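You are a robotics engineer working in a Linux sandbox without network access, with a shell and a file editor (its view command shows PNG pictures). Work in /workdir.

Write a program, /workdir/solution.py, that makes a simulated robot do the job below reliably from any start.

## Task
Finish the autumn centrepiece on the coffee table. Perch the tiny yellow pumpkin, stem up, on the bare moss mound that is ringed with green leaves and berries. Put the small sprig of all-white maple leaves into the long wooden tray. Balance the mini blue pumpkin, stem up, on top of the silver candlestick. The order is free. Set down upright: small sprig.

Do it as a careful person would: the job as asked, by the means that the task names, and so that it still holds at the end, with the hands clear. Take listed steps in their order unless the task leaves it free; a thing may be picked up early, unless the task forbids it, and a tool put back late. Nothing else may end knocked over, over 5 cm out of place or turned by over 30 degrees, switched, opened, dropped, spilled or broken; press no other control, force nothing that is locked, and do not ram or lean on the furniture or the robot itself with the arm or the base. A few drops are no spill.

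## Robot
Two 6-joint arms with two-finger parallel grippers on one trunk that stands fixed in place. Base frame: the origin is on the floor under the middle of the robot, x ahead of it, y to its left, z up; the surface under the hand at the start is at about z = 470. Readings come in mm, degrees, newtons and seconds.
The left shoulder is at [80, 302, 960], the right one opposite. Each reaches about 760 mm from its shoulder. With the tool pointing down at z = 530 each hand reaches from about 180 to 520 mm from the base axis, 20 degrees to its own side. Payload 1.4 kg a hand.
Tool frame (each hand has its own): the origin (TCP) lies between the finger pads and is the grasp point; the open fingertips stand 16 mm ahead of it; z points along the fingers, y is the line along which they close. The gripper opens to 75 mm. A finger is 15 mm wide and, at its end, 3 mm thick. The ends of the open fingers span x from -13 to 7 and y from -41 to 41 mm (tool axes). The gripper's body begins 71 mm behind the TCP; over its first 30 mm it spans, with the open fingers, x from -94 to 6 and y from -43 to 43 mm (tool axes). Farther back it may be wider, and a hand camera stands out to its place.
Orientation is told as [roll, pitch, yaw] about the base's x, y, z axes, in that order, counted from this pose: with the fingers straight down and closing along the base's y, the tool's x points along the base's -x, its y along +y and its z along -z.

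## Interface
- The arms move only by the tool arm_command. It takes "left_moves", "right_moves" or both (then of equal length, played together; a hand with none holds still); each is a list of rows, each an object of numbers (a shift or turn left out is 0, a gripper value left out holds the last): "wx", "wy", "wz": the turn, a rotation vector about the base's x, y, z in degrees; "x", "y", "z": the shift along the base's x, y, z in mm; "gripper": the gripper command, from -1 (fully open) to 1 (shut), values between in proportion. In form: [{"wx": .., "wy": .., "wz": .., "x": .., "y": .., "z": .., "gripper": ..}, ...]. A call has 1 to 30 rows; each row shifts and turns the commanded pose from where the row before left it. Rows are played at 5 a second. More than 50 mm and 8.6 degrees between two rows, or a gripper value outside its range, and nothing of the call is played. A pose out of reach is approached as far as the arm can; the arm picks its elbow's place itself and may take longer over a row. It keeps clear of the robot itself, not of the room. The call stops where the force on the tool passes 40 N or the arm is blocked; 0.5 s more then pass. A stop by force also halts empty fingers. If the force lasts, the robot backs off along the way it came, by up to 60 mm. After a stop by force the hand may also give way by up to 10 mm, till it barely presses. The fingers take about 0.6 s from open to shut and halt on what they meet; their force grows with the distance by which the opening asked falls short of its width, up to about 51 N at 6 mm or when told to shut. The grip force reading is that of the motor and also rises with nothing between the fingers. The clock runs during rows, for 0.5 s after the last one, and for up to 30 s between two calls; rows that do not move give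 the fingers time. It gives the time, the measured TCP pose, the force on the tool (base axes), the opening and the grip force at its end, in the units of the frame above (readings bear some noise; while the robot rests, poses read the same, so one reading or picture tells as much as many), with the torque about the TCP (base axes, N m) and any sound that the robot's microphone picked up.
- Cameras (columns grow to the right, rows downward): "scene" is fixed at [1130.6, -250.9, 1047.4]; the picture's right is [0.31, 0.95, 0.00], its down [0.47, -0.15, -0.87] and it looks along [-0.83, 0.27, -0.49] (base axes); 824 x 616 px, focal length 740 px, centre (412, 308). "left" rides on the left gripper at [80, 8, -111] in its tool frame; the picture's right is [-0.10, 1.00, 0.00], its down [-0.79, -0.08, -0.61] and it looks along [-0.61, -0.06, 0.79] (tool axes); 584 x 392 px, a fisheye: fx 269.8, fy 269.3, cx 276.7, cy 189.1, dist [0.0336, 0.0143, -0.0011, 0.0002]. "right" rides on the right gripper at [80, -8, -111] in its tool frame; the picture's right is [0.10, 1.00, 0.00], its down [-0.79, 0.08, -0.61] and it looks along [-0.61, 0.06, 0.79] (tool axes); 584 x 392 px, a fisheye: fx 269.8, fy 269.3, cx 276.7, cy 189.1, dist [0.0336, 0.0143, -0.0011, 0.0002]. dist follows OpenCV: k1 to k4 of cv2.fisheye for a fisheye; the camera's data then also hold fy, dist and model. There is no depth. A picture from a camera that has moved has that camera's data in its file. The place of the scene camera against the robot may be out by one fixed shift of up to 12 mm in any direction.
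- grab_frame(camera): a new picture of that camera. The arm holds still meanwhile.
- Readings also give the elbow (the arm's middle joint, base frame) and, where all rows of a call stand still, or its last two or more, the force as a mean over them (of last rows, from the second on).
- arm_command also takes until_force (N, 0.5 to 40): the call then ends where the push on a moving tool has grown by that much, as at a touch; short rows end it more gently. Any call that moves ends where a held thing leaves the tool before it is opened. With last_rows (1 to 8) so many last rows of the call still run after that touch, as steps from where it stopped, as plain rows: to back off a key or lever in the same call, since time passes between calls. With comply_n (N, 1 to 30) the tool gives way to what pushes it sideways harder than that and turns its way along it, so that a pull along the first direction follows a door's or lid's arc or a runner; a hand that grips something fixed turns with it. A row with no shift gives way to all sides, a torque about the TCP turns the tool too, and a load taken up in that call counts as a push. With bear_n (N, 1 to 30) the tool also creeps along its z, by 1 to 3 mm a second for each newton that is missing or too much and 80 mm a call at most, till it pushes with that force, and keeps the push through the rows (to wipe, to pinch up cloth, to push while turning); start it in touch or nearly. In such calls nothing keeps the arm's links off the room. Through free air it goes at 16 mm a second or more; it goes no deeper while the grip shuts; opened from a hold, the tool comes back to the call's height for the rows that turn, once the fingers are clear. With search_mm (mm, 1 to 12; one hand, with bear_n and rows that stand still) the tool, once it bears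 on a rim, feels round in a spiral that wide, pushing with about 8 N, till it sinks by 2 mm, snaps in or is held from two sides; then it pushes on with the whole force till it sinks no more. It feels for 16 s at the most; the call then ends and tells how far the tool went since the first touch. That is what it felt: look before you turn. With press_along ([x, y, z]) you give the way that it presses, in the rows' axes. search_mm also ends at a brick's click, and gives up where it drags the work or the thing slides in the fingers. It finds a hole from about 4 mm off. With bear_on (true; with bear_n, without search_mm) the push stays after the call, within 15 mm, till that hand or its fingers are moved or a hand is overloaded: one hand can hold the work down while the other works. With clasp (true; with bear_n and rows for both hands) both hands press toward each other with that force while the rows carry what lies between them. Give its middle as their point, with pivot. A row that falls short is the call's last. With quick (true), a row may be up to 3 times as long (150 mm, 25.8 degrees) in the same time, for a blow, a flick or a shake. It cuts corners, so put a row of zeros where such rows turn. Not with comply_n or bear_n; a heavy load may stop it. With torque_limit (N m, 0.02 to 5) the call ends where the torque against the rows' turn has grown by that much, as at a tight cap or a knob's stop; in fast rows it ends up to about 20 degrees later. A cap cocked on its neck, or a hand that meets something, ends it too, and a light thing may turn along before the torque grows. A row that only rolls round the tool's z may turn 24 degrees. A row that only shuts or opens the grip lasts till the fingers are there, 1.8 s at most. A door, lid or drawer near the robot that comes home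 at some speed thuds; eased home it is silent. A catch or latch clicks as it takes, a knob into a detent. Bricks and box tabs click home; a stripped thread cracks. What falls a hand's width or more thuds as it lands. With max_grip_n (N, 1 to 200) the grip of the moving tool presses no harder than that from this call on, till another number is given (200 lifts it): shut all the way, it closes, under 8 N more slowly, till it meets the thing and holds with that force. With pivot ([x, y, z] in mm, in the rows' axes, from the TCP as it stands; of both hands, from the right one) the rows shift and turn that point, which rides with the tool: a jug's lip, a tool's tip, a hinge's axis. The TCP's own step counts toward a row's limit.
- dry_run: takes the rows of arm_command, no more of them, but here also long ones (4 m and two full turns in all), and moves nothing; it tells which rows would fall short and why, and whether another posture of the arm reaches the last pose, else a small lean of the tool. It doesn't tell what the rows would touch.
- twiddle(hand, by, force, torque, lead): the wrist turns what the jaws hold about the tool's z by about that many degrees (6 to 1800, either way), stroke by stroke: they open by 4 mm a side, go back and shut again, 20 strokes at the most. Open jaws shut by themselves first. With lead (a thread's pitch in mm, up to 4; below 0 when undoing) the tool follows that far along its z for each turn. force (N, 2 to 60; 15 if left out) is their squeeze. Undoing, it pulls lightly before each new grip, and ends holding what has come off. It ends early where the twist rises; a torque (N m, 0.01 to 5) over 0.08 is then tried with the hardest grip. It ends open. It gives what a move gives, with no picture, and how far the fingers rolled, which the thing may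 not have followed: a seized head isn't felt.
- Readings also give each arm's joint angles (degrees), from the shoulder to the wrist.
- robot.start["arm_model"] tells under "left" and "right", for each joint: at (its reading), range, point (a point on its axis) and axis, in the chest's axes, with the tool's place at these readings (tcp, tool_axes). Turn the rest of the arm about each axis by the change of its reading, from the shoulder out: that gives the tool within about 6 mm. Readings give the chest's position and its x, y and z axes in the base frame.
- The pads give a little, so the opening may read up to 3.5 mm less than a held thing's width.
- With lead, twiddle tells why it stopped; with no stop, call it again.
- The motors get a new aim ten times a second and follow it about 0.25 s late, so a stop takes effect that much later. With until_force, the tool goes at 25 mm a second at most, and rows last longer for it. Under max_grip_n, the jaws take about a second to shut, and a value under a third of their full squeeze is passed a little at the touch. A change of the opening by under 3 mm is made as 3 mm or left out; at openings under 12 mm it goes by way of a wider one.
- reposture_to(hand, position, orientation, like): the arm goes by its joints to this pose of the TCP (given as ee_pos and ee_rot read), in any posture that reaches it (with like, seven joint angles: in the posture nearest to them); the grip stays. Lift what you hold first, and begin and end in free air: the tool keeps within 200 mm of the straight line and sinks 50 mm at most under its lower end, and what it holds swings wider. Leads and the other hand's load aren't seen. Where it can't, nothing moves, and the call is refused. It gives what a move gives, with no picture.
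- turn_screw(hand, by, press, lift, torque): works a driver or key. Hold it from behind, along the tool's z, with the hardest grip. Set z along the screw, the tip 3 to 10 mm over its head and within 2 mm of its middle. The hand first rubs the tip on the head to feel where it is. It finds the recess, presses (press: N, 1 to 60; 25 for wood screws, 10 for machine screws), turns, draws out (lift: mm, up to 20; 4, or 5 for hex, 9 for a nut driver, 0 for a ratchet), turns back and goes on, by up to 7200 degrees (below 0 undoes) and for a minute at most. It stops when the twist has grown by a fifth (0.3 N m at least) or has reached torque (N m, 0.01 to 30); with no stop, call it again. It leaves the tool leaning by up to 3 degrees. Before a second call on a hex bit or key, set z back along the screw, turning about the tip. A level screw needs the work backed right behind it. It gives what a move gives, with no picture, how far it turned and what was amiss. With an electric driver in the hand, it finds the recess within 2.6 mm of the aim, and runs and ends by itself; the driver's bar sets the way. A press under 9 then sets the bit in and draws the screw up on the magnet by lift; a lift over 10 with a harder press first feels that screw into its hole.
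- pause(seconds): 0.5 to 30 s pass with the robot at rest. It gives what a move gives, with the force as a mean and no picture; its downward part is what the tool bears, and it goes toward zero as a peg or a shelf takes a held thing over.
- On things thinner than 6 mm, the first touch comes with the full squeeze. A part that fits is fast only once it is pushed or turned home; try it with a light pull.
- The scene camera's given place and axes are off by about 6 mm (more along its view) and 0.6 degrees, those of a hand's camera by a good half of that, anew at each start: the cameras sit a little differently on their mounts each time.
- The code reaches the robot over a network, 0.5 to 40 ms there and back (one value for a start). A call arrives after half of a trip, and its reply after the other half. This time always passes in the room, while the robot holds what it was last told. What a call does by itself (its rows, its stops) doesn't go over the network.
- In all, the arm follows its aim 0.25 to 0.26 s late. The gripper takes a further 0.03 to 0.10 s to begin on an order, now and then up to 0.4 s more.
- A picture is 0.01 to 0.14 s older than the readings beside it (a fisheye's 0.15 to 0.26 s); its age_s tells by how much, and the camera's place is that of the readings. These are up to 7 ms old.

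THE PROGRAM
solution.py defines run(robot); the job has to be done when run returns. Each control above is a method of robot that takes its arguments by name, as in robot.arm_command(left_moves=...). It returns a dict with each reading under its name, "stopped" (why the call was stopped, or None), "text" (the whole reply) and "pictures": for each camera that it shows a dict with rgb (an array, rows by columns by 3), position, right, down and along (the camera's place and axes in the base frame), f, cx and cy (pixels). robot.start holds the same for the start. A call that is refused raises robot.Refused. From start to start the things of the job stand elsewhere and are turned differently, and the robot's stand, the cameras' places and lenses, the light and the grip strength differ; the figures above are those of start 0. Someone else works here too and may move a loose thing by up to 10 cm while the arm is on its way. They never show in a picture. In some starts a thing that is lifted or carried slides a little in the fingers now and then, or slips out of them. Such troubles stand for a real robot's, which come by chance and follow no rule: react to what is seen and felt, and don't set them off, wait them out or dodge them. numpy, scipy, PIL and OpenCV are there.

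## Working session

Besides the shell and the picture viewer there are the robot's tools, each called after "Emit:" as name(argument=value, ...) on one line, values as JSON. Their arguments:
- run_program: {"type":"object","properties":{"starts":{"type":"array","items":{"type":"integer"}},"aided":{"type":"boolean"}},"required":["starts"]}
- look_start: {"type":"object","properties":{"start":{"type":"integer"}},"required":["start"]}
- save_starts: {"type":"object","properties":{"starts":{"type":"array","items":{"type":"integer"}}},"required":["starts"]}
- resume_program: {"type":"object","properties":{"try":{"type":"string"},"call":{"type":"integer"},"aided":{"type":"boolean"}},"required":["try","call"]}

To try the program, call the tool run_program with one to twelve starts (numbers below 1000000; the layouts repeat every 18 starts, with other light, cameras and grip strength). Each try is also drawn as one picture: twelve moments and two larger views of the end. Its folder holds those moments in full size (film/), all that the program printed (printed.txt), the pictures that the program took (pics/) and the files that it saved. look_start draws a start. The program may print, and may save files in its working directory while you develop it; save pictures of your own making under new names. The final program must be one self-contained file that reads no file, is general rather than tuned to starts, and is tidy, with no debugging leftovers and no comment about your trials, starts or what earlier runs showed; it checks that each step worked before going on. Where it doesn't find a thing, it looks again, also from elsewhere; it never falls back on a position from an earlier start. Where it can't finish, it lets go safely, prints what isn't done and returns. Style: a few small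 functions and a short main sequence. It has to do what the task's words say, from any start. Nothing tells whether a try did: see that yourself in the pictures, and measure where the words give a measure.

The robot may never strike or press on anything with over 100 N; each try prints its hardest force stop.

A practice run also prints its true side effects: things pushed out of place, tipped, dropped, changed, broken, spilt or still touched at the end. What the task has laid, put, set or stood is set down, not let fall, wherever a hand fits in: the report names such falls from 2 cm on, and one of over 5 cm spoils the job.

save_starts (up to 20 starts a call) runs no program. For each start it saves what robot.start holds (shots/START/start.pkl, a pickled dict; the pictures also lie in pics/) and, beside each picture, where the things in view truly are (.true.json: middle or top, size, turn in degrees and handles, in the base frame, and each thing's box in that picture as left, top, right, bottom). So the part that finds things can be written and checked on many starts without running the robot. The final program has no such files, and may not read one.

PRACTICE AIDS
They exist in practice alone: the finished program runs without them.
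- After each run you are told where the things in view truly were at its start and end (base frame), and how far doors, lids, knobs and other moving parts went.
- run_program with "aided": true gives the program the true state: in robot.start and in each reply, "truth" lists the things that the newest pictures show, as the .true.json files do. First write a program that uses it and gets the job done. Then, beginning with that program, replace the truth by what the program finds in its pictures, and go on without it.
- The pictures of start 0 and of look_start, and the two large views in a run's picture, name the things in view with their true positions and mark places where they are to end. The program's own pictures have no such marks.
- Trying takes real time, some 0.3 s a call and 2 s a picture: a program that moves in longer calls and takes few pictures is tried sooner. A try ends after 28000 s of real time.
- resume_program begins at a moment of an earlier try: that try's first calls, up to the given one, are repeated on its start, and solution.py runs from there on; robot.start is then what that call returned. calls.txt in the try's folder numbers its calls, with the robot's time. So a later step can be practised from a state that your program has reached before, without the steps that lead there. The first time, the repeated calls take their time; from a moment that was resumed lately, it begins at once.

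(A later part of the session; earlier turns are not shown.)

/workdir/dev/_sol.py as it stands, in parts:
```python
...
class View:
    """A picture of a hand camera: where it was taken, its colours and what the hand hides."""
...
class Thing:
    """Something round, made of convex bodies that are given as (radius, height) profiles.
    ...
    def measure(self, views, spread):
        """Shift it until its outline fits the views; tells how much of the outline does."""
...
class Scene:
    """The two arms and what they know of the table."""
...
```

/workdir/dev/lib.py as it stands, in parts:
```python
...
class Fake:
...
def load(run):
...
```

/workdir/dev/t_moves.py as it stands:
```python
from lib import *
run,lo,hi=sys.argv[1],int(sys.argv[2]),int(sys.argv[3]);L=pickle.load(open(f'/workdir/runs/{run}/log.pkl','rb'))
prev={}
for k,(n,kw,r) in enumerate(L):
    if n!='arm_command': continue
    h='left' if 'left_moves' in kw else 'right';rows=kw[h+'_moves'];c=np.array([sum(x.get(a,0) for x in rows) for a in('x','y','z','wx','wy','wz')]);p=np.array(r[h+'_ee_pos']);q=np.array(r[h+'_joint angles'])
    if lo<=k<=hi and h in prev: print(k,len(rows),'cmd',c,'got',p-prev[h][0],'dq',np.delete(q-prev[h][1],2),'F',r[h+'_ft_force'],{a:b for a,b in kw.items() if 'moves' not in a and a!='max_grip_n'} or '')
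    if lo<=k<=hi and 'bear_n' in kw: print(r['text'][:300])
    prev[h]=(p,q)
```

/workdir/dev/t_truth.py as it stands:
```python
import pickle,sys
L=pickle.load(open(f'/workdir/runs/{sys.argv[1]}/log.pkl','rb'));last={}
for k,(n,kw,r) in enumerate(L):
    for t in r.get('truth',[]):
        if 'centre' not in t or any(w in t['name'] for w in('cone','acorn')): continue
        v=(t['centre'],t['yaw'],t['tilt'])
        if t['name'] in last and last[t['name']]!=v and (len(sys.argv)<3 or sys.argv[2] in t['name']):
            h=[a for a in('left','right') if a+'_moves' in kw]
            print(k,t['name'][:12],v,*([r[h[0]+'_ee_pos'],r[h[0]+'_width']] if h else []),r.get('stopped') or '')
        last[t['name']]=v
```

View /workdir/pics/m1.png

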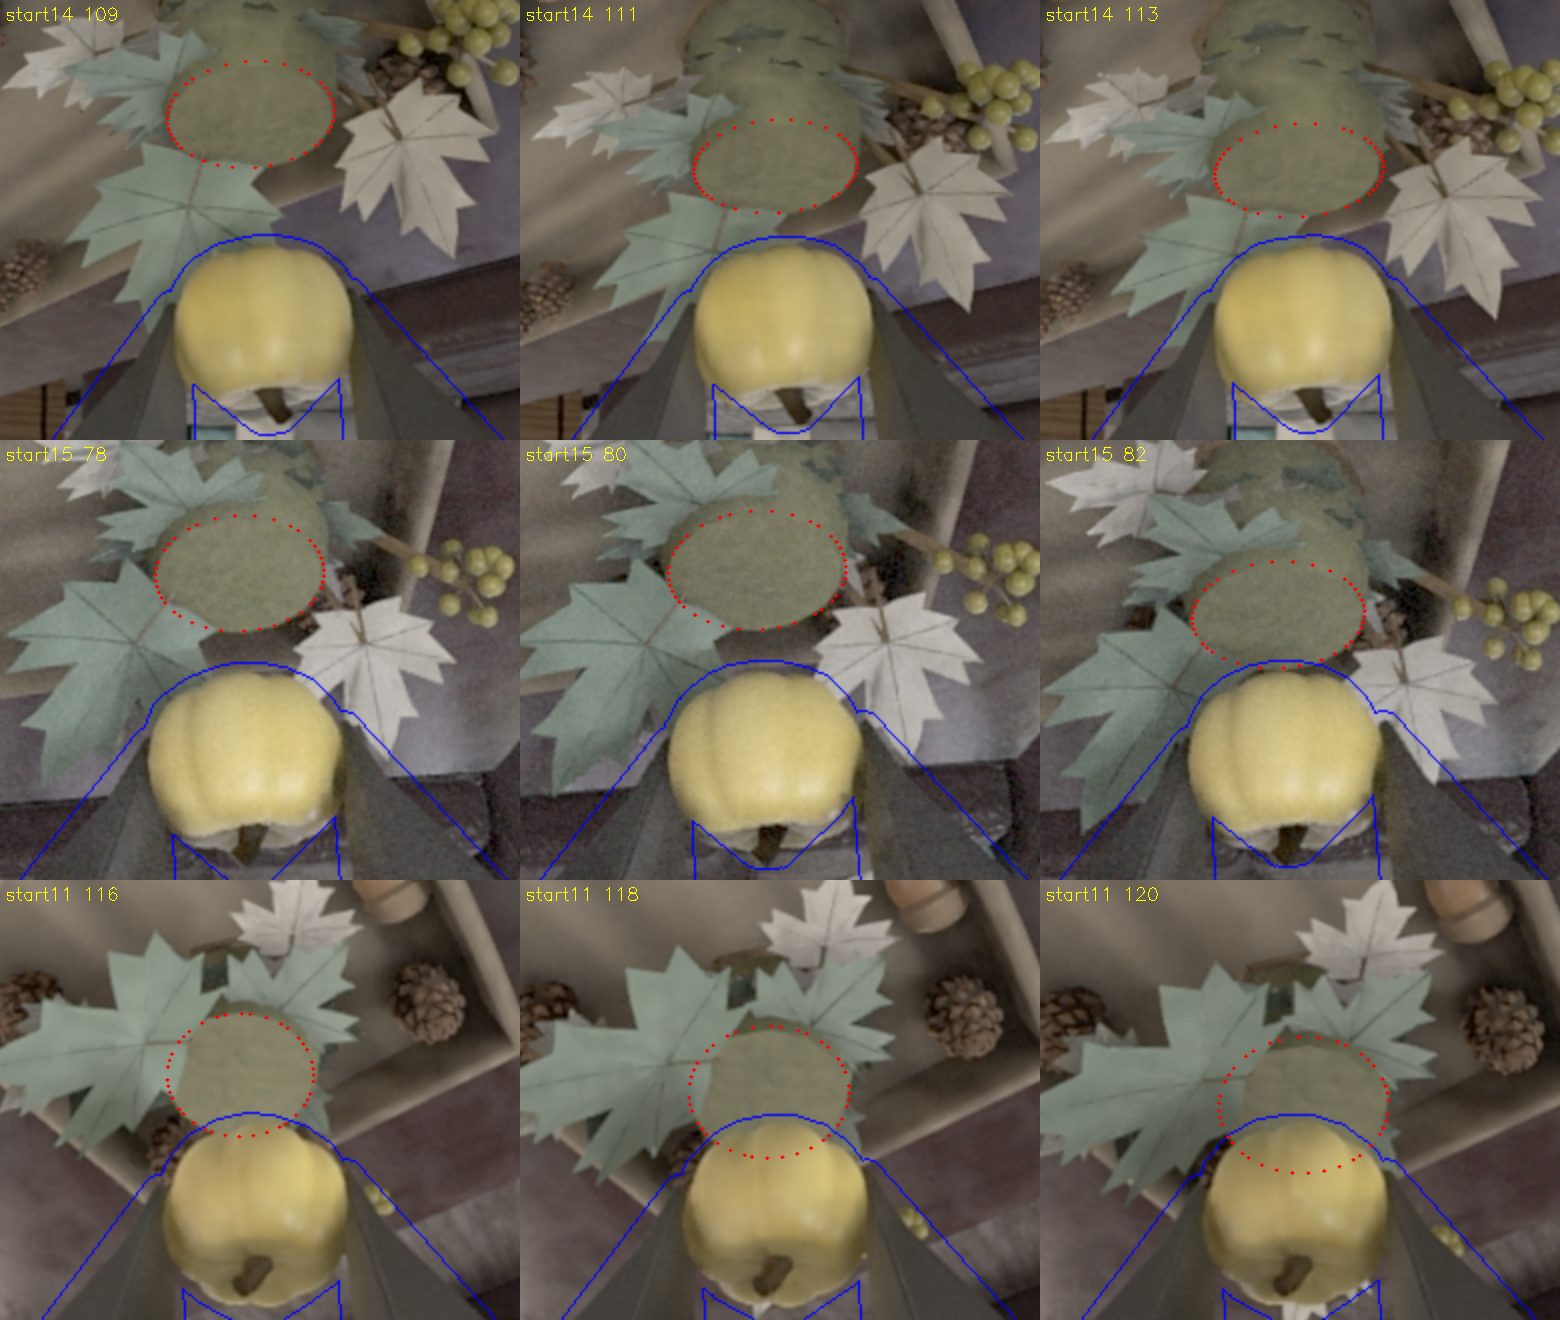

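View /workdir/pics/m.png

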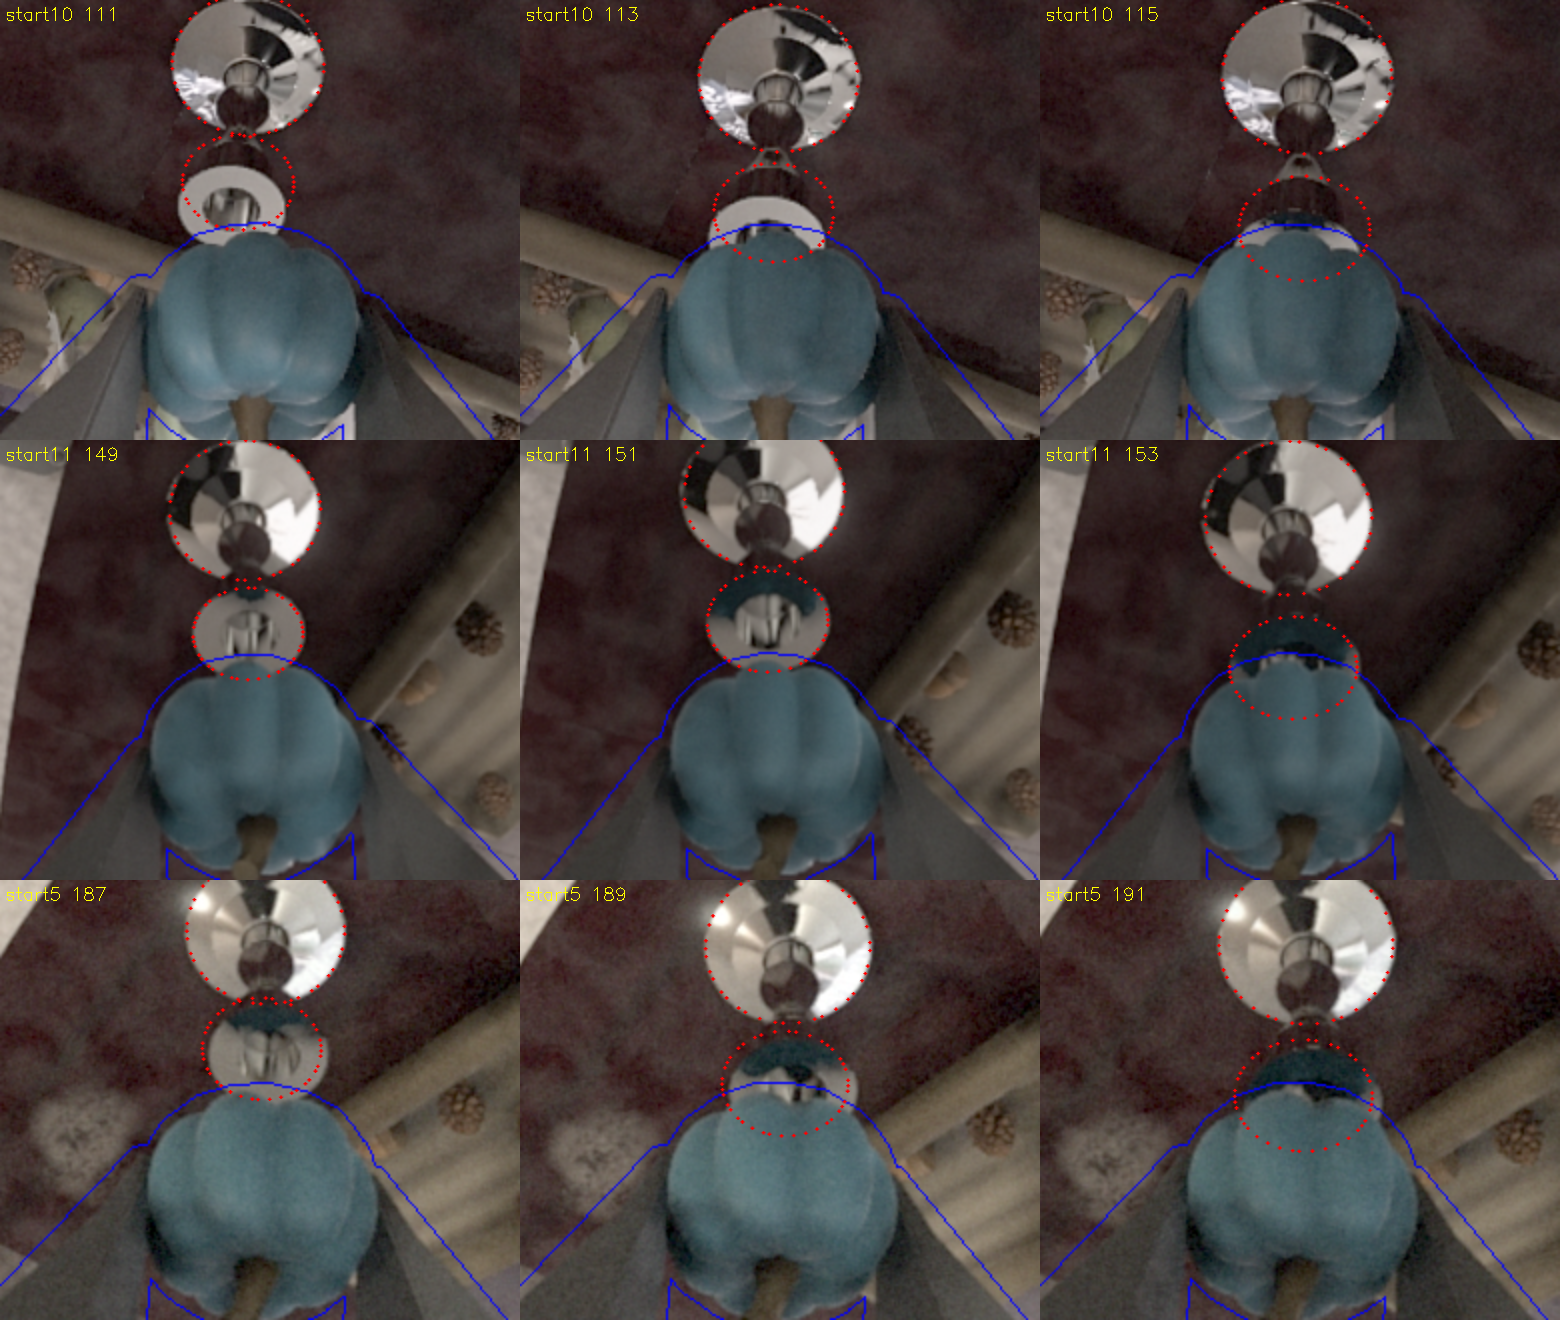

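```bash
cd /workdir/dev; python t_truth.py 014_start15 yellow | tail -17 | cut -c1-120; grep "^\(7[6-9]\|8[0-9]\|9[0-9]\) " ../runs/014_start15/notes.txt | cut -c1-170; python t_moves.py 014_start15 77 84 | cut -c1-150;  grep "^\(109\|11[0-5]\) " ../runs/014_start14/notes.txt | cut -c1-170;python t_truth.py 014_start14 yellow | grep "^\(108\|11[0-5]\)"; grep tray ../runs/014_start1{0,4,5}/notes.txt | cut -c1-200
```

```text
73 tiny yellow  ([331.0, 207.0, 494.0], -159.0, 1) [322.7, 210.7, 491.8] 49.8 
74 tiny yellow  ([332.0, 206.0, 519.0], -159.0, 1) [323.2, 210.9, 517.1] 49.8 
76 tiny yellow  ([632.0, 286.0, 648.0], -96.0, 2) [629.3, 286.7, 645.6] 49.7 
77 tiny yellow  ([630.0, 288.0, 618.0], -96.0, 2) [627.6, 287.5, 616.0] 49.7 
79 tiny yellow  ([635.0, 288.0, 612.0], -96.0, 1) [631.5, 287.2, 609.9] 49.7 
81 tiny yellow  ([625.0, 289.0, 602.0], -96.0, 1) [622.3, 287.8, 600.7] 49.7 
83 tiny yellow  ([619.0, 289.0, 585.0], -96.0, 1) [616.3, 288.0, 582.5] 49.7 
85 tiny yellow  ([618.0, 289.0, 579.0], -96.0, 1) [614.6, 287.9, 576.4] 49.7 
86 tiny yellow  ([617.0, 289.0, 574.0], -96.0, 1) [613.7, 287.5, 571.2] 49.7 
87 tiny yellow  ([621.0, 289.0, 570.0], -96.0, 1) [617.5, 287.5, 568.3] 49.7 
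88 tiny yellow  ([623.0, 289.0, 569.0], -96.0, 1) [619.6, 287.4, 566.0] 49.7 
89 tiny yellow  ([625.0, 289.0, 568.0], -96.0, 1) [621.9, 287.9, 565.3] 49.7 
90 tiny yellow  ([625.0, 289.0, 567.0], -96.0, 1) [621.9, 287.6, 564.9] 49.7 
92 tiny yellow  ([625.0, 289.0, 566.0], -96.0, 1) [622.2, 286.9, 563.2] 49.7 
93 tiny yellow  ([626.0, 288.0, 568.0], -96.0, 0) [622.8, 287.6, 563.8] 56.6 
78   track yellow pumpkin [632.7 276.7 587.7] moved [ 5.  -0.6 -3.9] sc 0.71 m 0.71 err [  2.7 -11.3  -5.3] tilt 2 w 49.7
78   track moss mound [633.7 277.1 476.2] moved [1.9 1.3 2.7] sc 0.86 m 0.80 err [-1.3 -9.9 -1.8] tilt 0 w 49.7
80   track yellow pumpkin [644.9 275.2 576.7] moved [ 7.2 -1.  -5.4] sc 0.74 m 0.76 err [  9.9 -12.8 -10.3] tilt 1 w 49.7
80   track moss mound [632.8 276.6 476.3] moved [-0.9 -0.5  0.1] sc 0.85 m 0.72 err [ -2.2 -10.4  -1.7] tilt 0 w 49.7
82   track yellow pumpkin [637.1 276.1 566.1] moved [ 2.1 -0.1 -1.1] sc 0.75 m 0.84 err [ 12.1 -12.9 -11.9] tilt 1 w 49.7
82   track moss mound [633.8 276.5 475.7] moved [ 1.  -0.1 -0.6] sc 0.85 m 0.91 err [ -1.2 -10.5  -2.3] tilt 0 w 49.7
84   track yellow pumpkin [630.6 276.4 547.8] moved [ 0.   0.1 -0.1] sc 0.73 m 0.81 err [ 11.6 -12.6 -12.2] tilt 1 w 49.7
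84 > touch_down left
92   sank [  6.   -1.2 -19.3  -0.1  -0.8   0. ] foot [636.8 275.8 527.9] [-5.6, -0.3, 6.1] [-2.5 84.9 49.3 -0.4  1.5 -2.2]
96   track yellow pumpkin [627.4 275.3 539.1] moved [-9.5 -0.5 11.3] sc 0.68 m 0.90 err [  1.4 -12.7  -4.9] tilt 0 w 64.7
96 > plan blue pumpkin
96     ('blue pumpkin', 'right', np.int64(2), True, 0, 0, np.float64(0.0))
96 > pick_up blue pumpkin right
77 4 cmd [  1.7  -0.  -27.8  -0.   -0.5  -0. ] got [ -1.7   0.8 -29.6] dq [ 0.   5.3 -4.  -0.6  0.4  0.4] F [-7.1, -0.1, 3.4] 
79 3 cmd [-1.5 -0.4 -9.3  0.4 -0.8 -0.8] got [ 3.9 -0.3 -6.1] dq [ 0.1  0.9  0.6 -3.4  0.1 -0.6] F [-3.1, 0.1, 2.7] 
81 4 cmd [-3.7  0.3 -0.4 -0.1 -0.7  0.1] got [-9.2  0.6 -9.2] dq [ 0.  -0.2  2.9 -2.4  0.   0. ] F [3.2, 0.7, -1.3] 
83 4 cmd [ -7.9  -0.2 -24.3  -0.1   1.1   0. ] got [ -6.    0.2 -18.2] dq [-0.1  2.6 -1.1 -0.8  0.   0. ] F [-7.7, -0.5, 3.7] 
109   track yellow pumpkin [590.3   5.7 588.8] moved [ 9.  -5.1 -6.3] sc 0.67 m 0.85 err [ 5.3 -4.3 -8.2] tilt 2 w 48.0
109   track moss mound [582.3  10.9 475.8] moved [ 2.3 -1.   1. ] sc 0.82 m 0.88 err [-2.7 -1.1 -2.2] tilt 0 w 48.0
111   track yellow pumpkin [581.3  11.  575.7] moved [ 1.1 -0.8 -0.5] sc 0.77 m 0.88 err [ 6.3 -5.  -8.3] tilt 2 w 48.0
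111   track moss mound [582.2  10.9 476. ] moved [-0.1 -0.   0.2] sc 0.80 m 0.96 err [-2.8 -1.1 -2. ] tilt 0 w 48.0
113   track yellow pumpkin [584.    7.4 570.3] moved [ 0.5 -0.3 -0.3] sc 0.77 m 0.88 err [ 6.  -6.6 -8.7] tilt 3 w 48.0
113   track moss mound [581.8  10.6 475.7] moved [-0.4 -0.3 -0.2] sc 0.79 m 0.88 err [-3.2 -1.4 -2.3] tilt 0 w 48.0
115   track yellow pumpkin [582.5  11.8 551.8] moved [-0.3  0.2  0.3] sc 0.75 m 0.88 err [ 6.5 -5.2 -9.2] tilt 3 w 48.0
115 > touch_down left
108 tiny yellow  ([585.0, 10.0, 622.0], 12.0, 2) [581.6, 11.8, 619.9] 48.0 
110 tiny yellow  ([575.0, 16.0, 609.0], 13.0, 2) [572.0, 17.4, 607.5] 48.0 
112 tiny yellow  ([578.0, 14.0, 604.0], 12.0, 3) [573.8, 14.6, 601.8] 48.0 
113 tiny yellow  ([578.0, 14.0, 605.0], 12.0, 3) 
114 tiny yellow  ([576.0, 17.0, 586.0], 13.0, 3) [572.6, 18.4, 583.1] 48.0 
../runs/014_start10/notes.txt:26   tray [596.9 -76.6 469.3] [array([-1.7,  0.6, -0.7,  2.2,  1.4,  1.1]), array([ 0.4,  3.3, -5. ,  5.4, -2.8, -1.4])]
../runs/014_start14/notes.txt:27   tray [ 573.2 -265.2  469.8] [array([ 0.1, -0.1,  1.4, -2.1, -1. ,  0.9]), array([-0.4, -0.8,  1.2, -0.3,  0.8, -0.8])]
../runs/014_start14/notes.txt:59   tray [ 573.2 -265.2  469.8] [array([ 0.1, -0.1,  1.4, -2.1, -1. ,  0.9]), array([-0.4, -0.8,  1.2, -0.3,  0.8, -0.8])]
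../runs/014_start15/notes.txt:26   tray [620.9  -2.5 468.9] [array([-0.8, -0.3,  1.6, -2.6, -0.7,  0.8]), array([-1.6,  1.4, -2.2,  5.4,  0.6,  1.2])]
```

```bash
cd /workdir/dev; cat > t_hand.py <<'E'
from lib import *
import os
NM={'yellow pumpkin':'tiny yellow pumpkin','blue pumpkin':'mini pumpkin'}
def collect(runs):
    out=[]
    for run in runs:
        L=pickle.load(open(f'/workdir/runs/{run}/log.pkl','rb'));P=pickle.load(open(f'/workdir/runs/{run}/poses.pkl','rb'))
        sc=Scene(Fake(L[0][2]));cur={}
        for k,nm,pose,hand,cam,free in P:
            if nm not in NM: continue
            c=L[k][1]['camera'];w=[r for n,kw,r in L[:k] if n=='arm_command'][-1][c+'_width'];th=sc.yellow if 'yel' in nm else sc.blue
            v=View.__new__(View);p=L[k][2]['pictures'][c];v.lens={a:b for a,b in p.items() if a!='rgb'};v.hand,v.camera=hand,cam;v.free=np.unpackbits(free)[:392*584].reshape(392,584)
            v.raw=p['rgb'];v.grey=sc.arms[c=='right'].grey;v.pose=pose;v.k=k;v.run=run;v.nm=nm
            if w<th.width+3: cur.setdefault(nm,[]).append(v)
        out+=list(cur.values())
    return out
if __name__=='__main__':
    if not os.path.exists('/tmp/hand.pkl'): pickle.dump(collect([r for r in sorted(os.listdir('/workdir/runs')) if r[:3] in('012','014')]),open('/tmp/hand.pkl','wb'))
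    C=pickle.load(open('/tmp/hand.pkl','rb'));L=pickle.load(open('/workdir/runs/014_start10/log.pkl','rb'));sc=Scene(Fake(L[0][2]))
    for c in (None,3,1,0.3):
      Thing.tinted=(lambda s,v:v.rgb@np.float32(s.tint)) if c is None else (lambda s,v:v.rgb@np.float32(s.tint)/(v.rgb.mean(2)+c))
      for th in(sc.yellow,sc.blue):
        E=[]
        for V in C:
            if V[0].nm!=th.name: continue
            h=np.linalg.inv(V[0].hand)@V[0].pose;e=[]
            for v in V:
                v.rgb=cv2.GaussianBlur(v.raw.astype('float32'),(0,0),.8)/v.grey
                th.pose=v.hand@h
                for _ in range(2): m=th.measure([v],[4,4,3])
                e.append(np.r_[(th.place-(v.hand@h)[:3,3])@v.camera[:3,:3],m*10]);v.rgb=None
            E.append(np.array(e))
        A=np.vstack(E);R=np.vstack([e-e[0] for e in E]);print(c,th.name[0],'mean',A.mean(0),'sd',A.std(0),'relsd',R.std(0),'depth',[int(round(e[:,2][abs(e[:,2]).argmax()])) for e in E])
E
python t_hand.py
```

```text
None y mean [ 0.  -0.7  2.6  9.1] sd [0.3 1.5 5.2 0.5] relsd [0.3 1.7 5.7 0.5] depth [1, -2, 16, -2, 12, 1, 2, 1, 1, -1, 1, 0, 13, 17, 1, 2, 1]
None b mean [ 0.  -0.   0.5  7.6] sd [0.2 0.4 0.9 0.7] relsd [0.2 0.4 0.8 0.6] depth [3, 1, 4, 1, -1, 1, 1, 1, 2, 1, 1, 0, 1, 1, 1, 1, 1]
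3 y mean [ 0.1 -0.6  1.5  9. ] sd [0.3 1.4 4.8 0.7] relsd [0.3 1.6 5.4 0.8] depth [-2, -2, 15, -3, 10, -1, 2, 2, -2, -2, -2, -1, 12, 16, -2, 1, 1]
3 b mean [ 0.  -0.   0.1  7.6] sd [0.2 0.4 1.  0.7] relsd [0.2 0.4 0.9 0.6] depth [3, -1, 4, -1, -2, -1, -1, 1, 2, 1, 1, -1, -1, -1, 1, -1, 0]
1 y mean [ 0.1 -0.5  0.5  8.8] sd [0.4 1.3 4.6 0.9] relsd [0.4 1.5 5.5 1.2] depth [-3, -4, 12, -4, 10, 10, 2, 2, -4, -2, -3, -3, 11, 14, -3, -1, -1]
1 b mean [ 0.1 -0.  -0.2  7.6] sd [0.3 0.4 1.2 0.6] relsd [0.3 0.4 1.1 0.7] depth [2, -1, 4, -2, -2, -2, -2, 0, 2, -2, -2, -1, -2, -2, -1, -2, -1]
0.3 y mean [ 0.2 -0.4 -0.6  8.5] sd [0.5 1.1 4.  0.9] relsd [0.5 1.2 4.7 0.9] depth [-5, -5, -4, -5, 10, -4, 5, 2, -6, -3, -4, -5, 10, 2, -5, -2, -2]
0.3 b mean [ 0.1 -0.1 -0.7  7.3] sd [0.3 0.5 1.4 0.9] relsd [0.4 0.5 1.3 0.9] depth [2, -2, 4, -3, -2, -3, -2, -1, 2, -3, -2, -2, -3, -3, -3, -2, -2]
```

```bash
cd /workdir && ls src dev && wc -l src/*.py && cat src/a_geometry.py src/b_arm.py
```

```text
dev:
_sol.py
a1.py
a2.py
a3.py
a4.py
a5.py
a6.py
a7.py
a8.py
base.py
cam.py
carve.py
colors.pkl
colors.py
colors2.py
errfit.py
errs.pkl
ex1.py
ex2.py
ex3.py
ex4.py
kin.py
lib.py
list.py
mk.sh
mont.py
moundviews.pkl
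obs.pkl
obs8.pkl
p_step.py
p_survey.py
show.py
show2.py
sprigviews.pkl
t.py
t_cal.py
t_col.py
t_det.py
t_err.py
t_fing.py
t_glob.py
t_grey.py
t_hand.py
t_lag.py
t_map.py
t_mound.py
t_mound2.py
t_moves.py
t_obs.py
t_obs3.py
t_plan.py
t_play.py
t_play2.py
t_rel.py
t_shape.py
t_sp.py
t_sup.py
t_trk.py
t_truth.py
t_why.py
t_why2.py
tap.py
truepose.py

src:
a_geometry.py
b_arm.py
c_view.py
d_things.py
e_calib.py
f_routes.py
g_scene.py
h_plan.py
i_job.py
  105 src/a_geometry.py
  121 src/b_arm.py
  136 src/c_view.py
  221 src/d_things.py
   49 src/e_calib.py
   74 src/f_routes.py
  110 src/g_scene.py
   78 src/h_plan.py
  111 src/i_job.py
 1005 total
"""Finish the autumn centrepiece: white sprig into the tray, yellow pumpkin onto the
moss mound, blue pumpkin onto the candlestick.

The hand cameras are first calibrated on the fingers and the tray. Each thing is then
found by its colour, measured by its outline, carried on a route that is checked
against everything seen, and set down under the camera's eye.
Lengths are in mm, angles in degrees, poses are 4 x 4 matrices in the base frame.
"""
from itertools import product

import cv2
import numpy as np
from scipy.ndimage import map_coordinates
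from scipy.spatial import cKDTree
from scipy.spatial.transform import Rotation


class Trouble(Exception):
    """A step did not work out."""


# ---------------------------------------------------------------- geometry

X, Y, Z = np.eye(3)
TOOL_DOWN = np.diag([-1.0, 1.0, -1.0, 1.0])


def unit(v):
    return v / (np.linalg.norm(v, axis=-1, keepdims=True) + 1e-9)


def frame(origin=(0, 0, 0), axes=np.eye(3)):
    pose = np.eye(4)
    pose[:3, :3], pose[:3, 3] = axes, origin
    return pose


def turn(rotation_vector):
    return frame(axes=cv2.Rodrigues(np.radians(np.asarray(rotation_vector, float)))[0])


def carried(pose, points):
    return np.asarray(points) @ pose[:3, :3].T + pose[:3, 3]


def nudged(pose, change):
    """The pose shifted by change[:3] and turned about its origin by change[3:]."""
    return frame(pose[:3, 3] + change[:3], turn(change[3:])[:3, :3] @ pose[:3, :3])


def backed(pose, way):
    return pose @ frame(-way * Z)


def raised(pose, way):
    return frame(way * Z) @ pose


def upright(pose):
    return frame(pose[:3, 3]) @ turn(np.degrees(np.arctan2(pose[1, 0], pose[0, 0])) * Z)


def change_between(start, end):
    rotation = Rotation.from_matrix(end[:3, :3] @ start[:3, :3].T)
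    return np.r_[end[:3, 3] - start[:3, 3], rotation.as_rotvec(degrees=True)]


def distance(start, end):
    return np.linalg.norm(end[:3, 3] - start[:3, 3])


def line(start, end, step):
    """Poses along the straight way from start to end, without the start."""
    change = change_between(start, end)
    count = int(max(distance(start, end) / step, np.linalg.norm(change[3:]) / 7)) + 1
    return [nudged(start, change * (k + 1) / count) for k in range(count)]


def leaning(yaw, tilt):
    """Tool axes that face the way of yaw, the fingers swung forward by tilt."""
    return turn(yaw * Z) @ turn(-tilt * Y) @ TOOL_DOWN


def ring(radius, height, count=12):
    angle = np.arange(count) * 2 * np.pi / count
    return np.c_[radius * np.cos(angle), radius * np.sin(angle), np.full(count, height)]


def lathe(profile, count=12):
    return np.vstack([ring(radius, height, count) for radius, height in profile])


def lattice(*ranges):
    return np.stack(np.meshgrid(*ranges, indexing="ij"), -1).reshape(-1, len(ranges))


def silhouette(points, eye):
    """40 points on the outline of a convex body as seen from eye, the upper half first, and the way outward."""
    ahead = unit(points.mean(0) - eye)
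    side = unit(np.cross(ahead, Z))
    outward = ring(1, 0, 40) @ np.array([side, np.cross(side, ahead), ahead])
    rays = (points - eye) / ((points - eye) @ ahead)[:, None]
    return points[np.argmax(rays @ outward.T, axis=0)], outward


# ---------------------------------------------------------------- arms

UPPER_ARM, FOREARM, FOREARM_KINK, WRIST_LINK = 264.0, 252.2, 13.76, 74.0
WRIST_TO_TCP = np.array([44.0, 0.0, 166.3])
WRIST_SAG = 0.8
JOINT_PLAY = np.array([0.25, 0.75, 0.25, 0.25, 0.3, 0.3])
FULL_OPENING = 75.0


class Arm:
    """One arm. Its poses are true ones: the readings with the joint errors taken out."""

    def __init__(self, robot, side):
        self.robot, self.side, self.reading = robot, side, robot.start
        self.sign = 1 if side == "left" else -1
        self.base = np.array([60.0, 300.0 * self.sign, robot.start["chest position"][2]])
        self.joint_errors, self.lead = np.zeros(6), np.zeros(6)
        ahead = unit(np.array([-0.609, -0.060 * self.sign, 0.791]))
        right = unit(np.array([-0.097 * self.sign, 0.995, 0.0]))
        axes = np.array([right, np.cross(ahead, right), ahead]).T
        self.mount = frame([80.5, 7.8 * self.sign, -110.8], axes)
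        self.mount_error = np.zeros(3)
        rgb = robot.start["pictures"][side]["rgb"].astype(np.float32)
        self.grey = (rgb[335:365, 230:340].mean((0, 1)) + rgb[300:320, 190:370].mean((0, 1))) / 2
        self.load, self.hold = None, None

    def angles(self, pose):
        """Joint angles for a tool pose; out of reach, the elbow is straight."""
        cross = pose[:3, 3] - pose[:3, :3] @ WRIST_TO_TCP - self.base
        swing = np.degrees(np.arctan2(cross[1], cross[0]))
        tool = turn(-swing * Z)[:3, :3] @ pose[:3, :3]
        tilt = np.arctan2(tool[0, 2], -tool[2, 2])
        out = np.hypot(cross[0], cross[1]) - 20 - WRIST_LINK * np.sin(tilt)
        up = cross[2] + WRIST_LINK * np.cos(tilt)
        cosine = (out ** 2 + up ** 2 - UPPER_ARM ** 2 - FOREARM ** 2) / (2 * UPPER_ARM * FOREARM)
        elbow = np.arccos(np.clip(cosine, -1, 1))
        shoulder = np.arctan2(out, up) - np.arctan2(FOREARM * np.sin(elbow), UPPER_ARM + FOREARM * np.cos(elbow))
        front = np.array([np.cos(tilt), 0, np.sin(tilt)]) @ tool
        pitch = np.pi - tilt - shoulder - elbow - np.radians(FOREARM_KINK)
        return np.r_[swing, np.degrees([shoulder, elbow, pitch, np.arcsin(tool[1, 2]), np.arctan2(front[1], -front[0])])]

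    def linkage(self, angles):
        """Tool pose for joint angles, and a point on each joint's axis."""
        axes = [Z, Y, Y, Y, -X, Z]
        links = [20 * X, UPPER_ARM * Z, FOREARM * Z, WRIST_LINK * Z, 0 * Z, WRIST_TO_TCP]
        pose, points = frame(self.base), []
        for axis, angle, link in zip(axes, angles + [0, 0, 0, FOREARM_KINK, 0, 0], links):
            points.append(pose[:3, 3])
            pose = pose @ turn(angle * axis) @ frame(link)
        return pose, np.array(points)

    def errors(self, angles):
        """By how much the true joint angles exceed the read ones."""
        return self.joint_errors + [0, 0, 0, WRIST_SAG * np.sin(np.radians(angles[1:4].sum() + FOREARM_KINK)), 0, 0]

    def corrected(self, pose):
        """The true pose for a read one."""
        angles = self.angles(pose)
        return self.linkage(angles + self.errors(angles))[0]

    @property
    def pose(self):
        axes = Rotation.from_euler("xyz", self.reading[self.side + "_ee_rot"], degrees=True).as_matrix()
        return self.corrected(frame(self.reading[self.side + "_ee_pos"], axes) @ TOOL_DOWN)

    @property
    def opening(self):
        return self.reading[self.side + "_width"]

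    def command(self, rows, **options):
        for first in range(0, len(rows), 30):
            try:
                self.reading = self.robot.arm_command(**{self.side + "_moves": rows[first:first + 30]}, **options)
            except self.robot.Refused as refusal:
                raise Trouble(f"a move of the {self.side} arm was refused: {refusal}")
            if self.load and self.opening < self.load.width / 2:
                thing, self.load = self.load, None
                raise Trouble(f"the {thing.name} slipped out of the fingers")
            if self.reading["stopped"]:
                raise Trouble(f"the {self.side} arm was stopped: {self.reading['stopped']}")

    def follow(self, poses):
        """Go through the poses and come to rest. Each joint's aim leads it by the play that friction gives it."""
        path = [self.angles(pose) for pose in [self.pose, *poses]]
        leads = [self.lead]
        for before, after in zip(path, path[1:]):
            leads.append(np.clip(leads[-1] + 4 * JOINT_PLAY * (after - before), -JOINT_PLAY, JOINT_PLAY))
        aims = [self.linkage(angles - self.errors(angles) + lead)[0] for angles, lead in zip(path, leads)]
        aims = aims[:1] + [pose for a, b in zip(aims, aims[1:]) for pose in line(a, b, 40)]
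        self.command([dict(zip(("x", "y", "z", "wx", "wy", "wz"), change_between(a, b).tolist()))
                      for a, b in zip(aims, aims[1:])] + [{}])
        self.lead = np.clip(path[-1] + leads[-1] - self.angles(self.pose), -JOINT_PLAY, JOINT_PLAY)
        if distance(self.pose, poses[-1]) > 25:
            raise Trouble(f"the {self.side} arm did not get where it was sent")

    def move(self, target, step=15):
        self.follow(line(self.pose, target, step))

    def edge_to(self, target):
        """Work off in small steps what a move has left."""
        for _ in range(5):
            if distance(self.pose, target) > 2:
                self.move(nudged(self.pose, change_between(self.pose, target) / 2), step=2)

    def touch_down(self, target):
        """Sink in small steps, keeping over the target, until the load stands and holds the hand up."""
        held_up = 0
        while held_up < 4:
            before = self.pose
            if before[2, 3] < target[2, 3] - 20:
                raise Trouble(f"the {self.load.name} met nothing to stand on")
            self.follow([nudged(before, change_between(before, target) * [0.4, 0.4, 0, 0.4, 0.4, 0.4] - [0, 0, 2, 0, 0, 0])])
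            held_up = max(held_up + 1.8 - (before - self.pose)[2, 3], 0)

    def grip(self, opening, force=20):
        self.command([{"gripper": 1 - 2 * opening / FULL_OPENING}, {}], max_grip_n=force)

    def look(self):
        return View(self, self.robot.grab_frame(camera=self.side)["pictures"][self.side])
```

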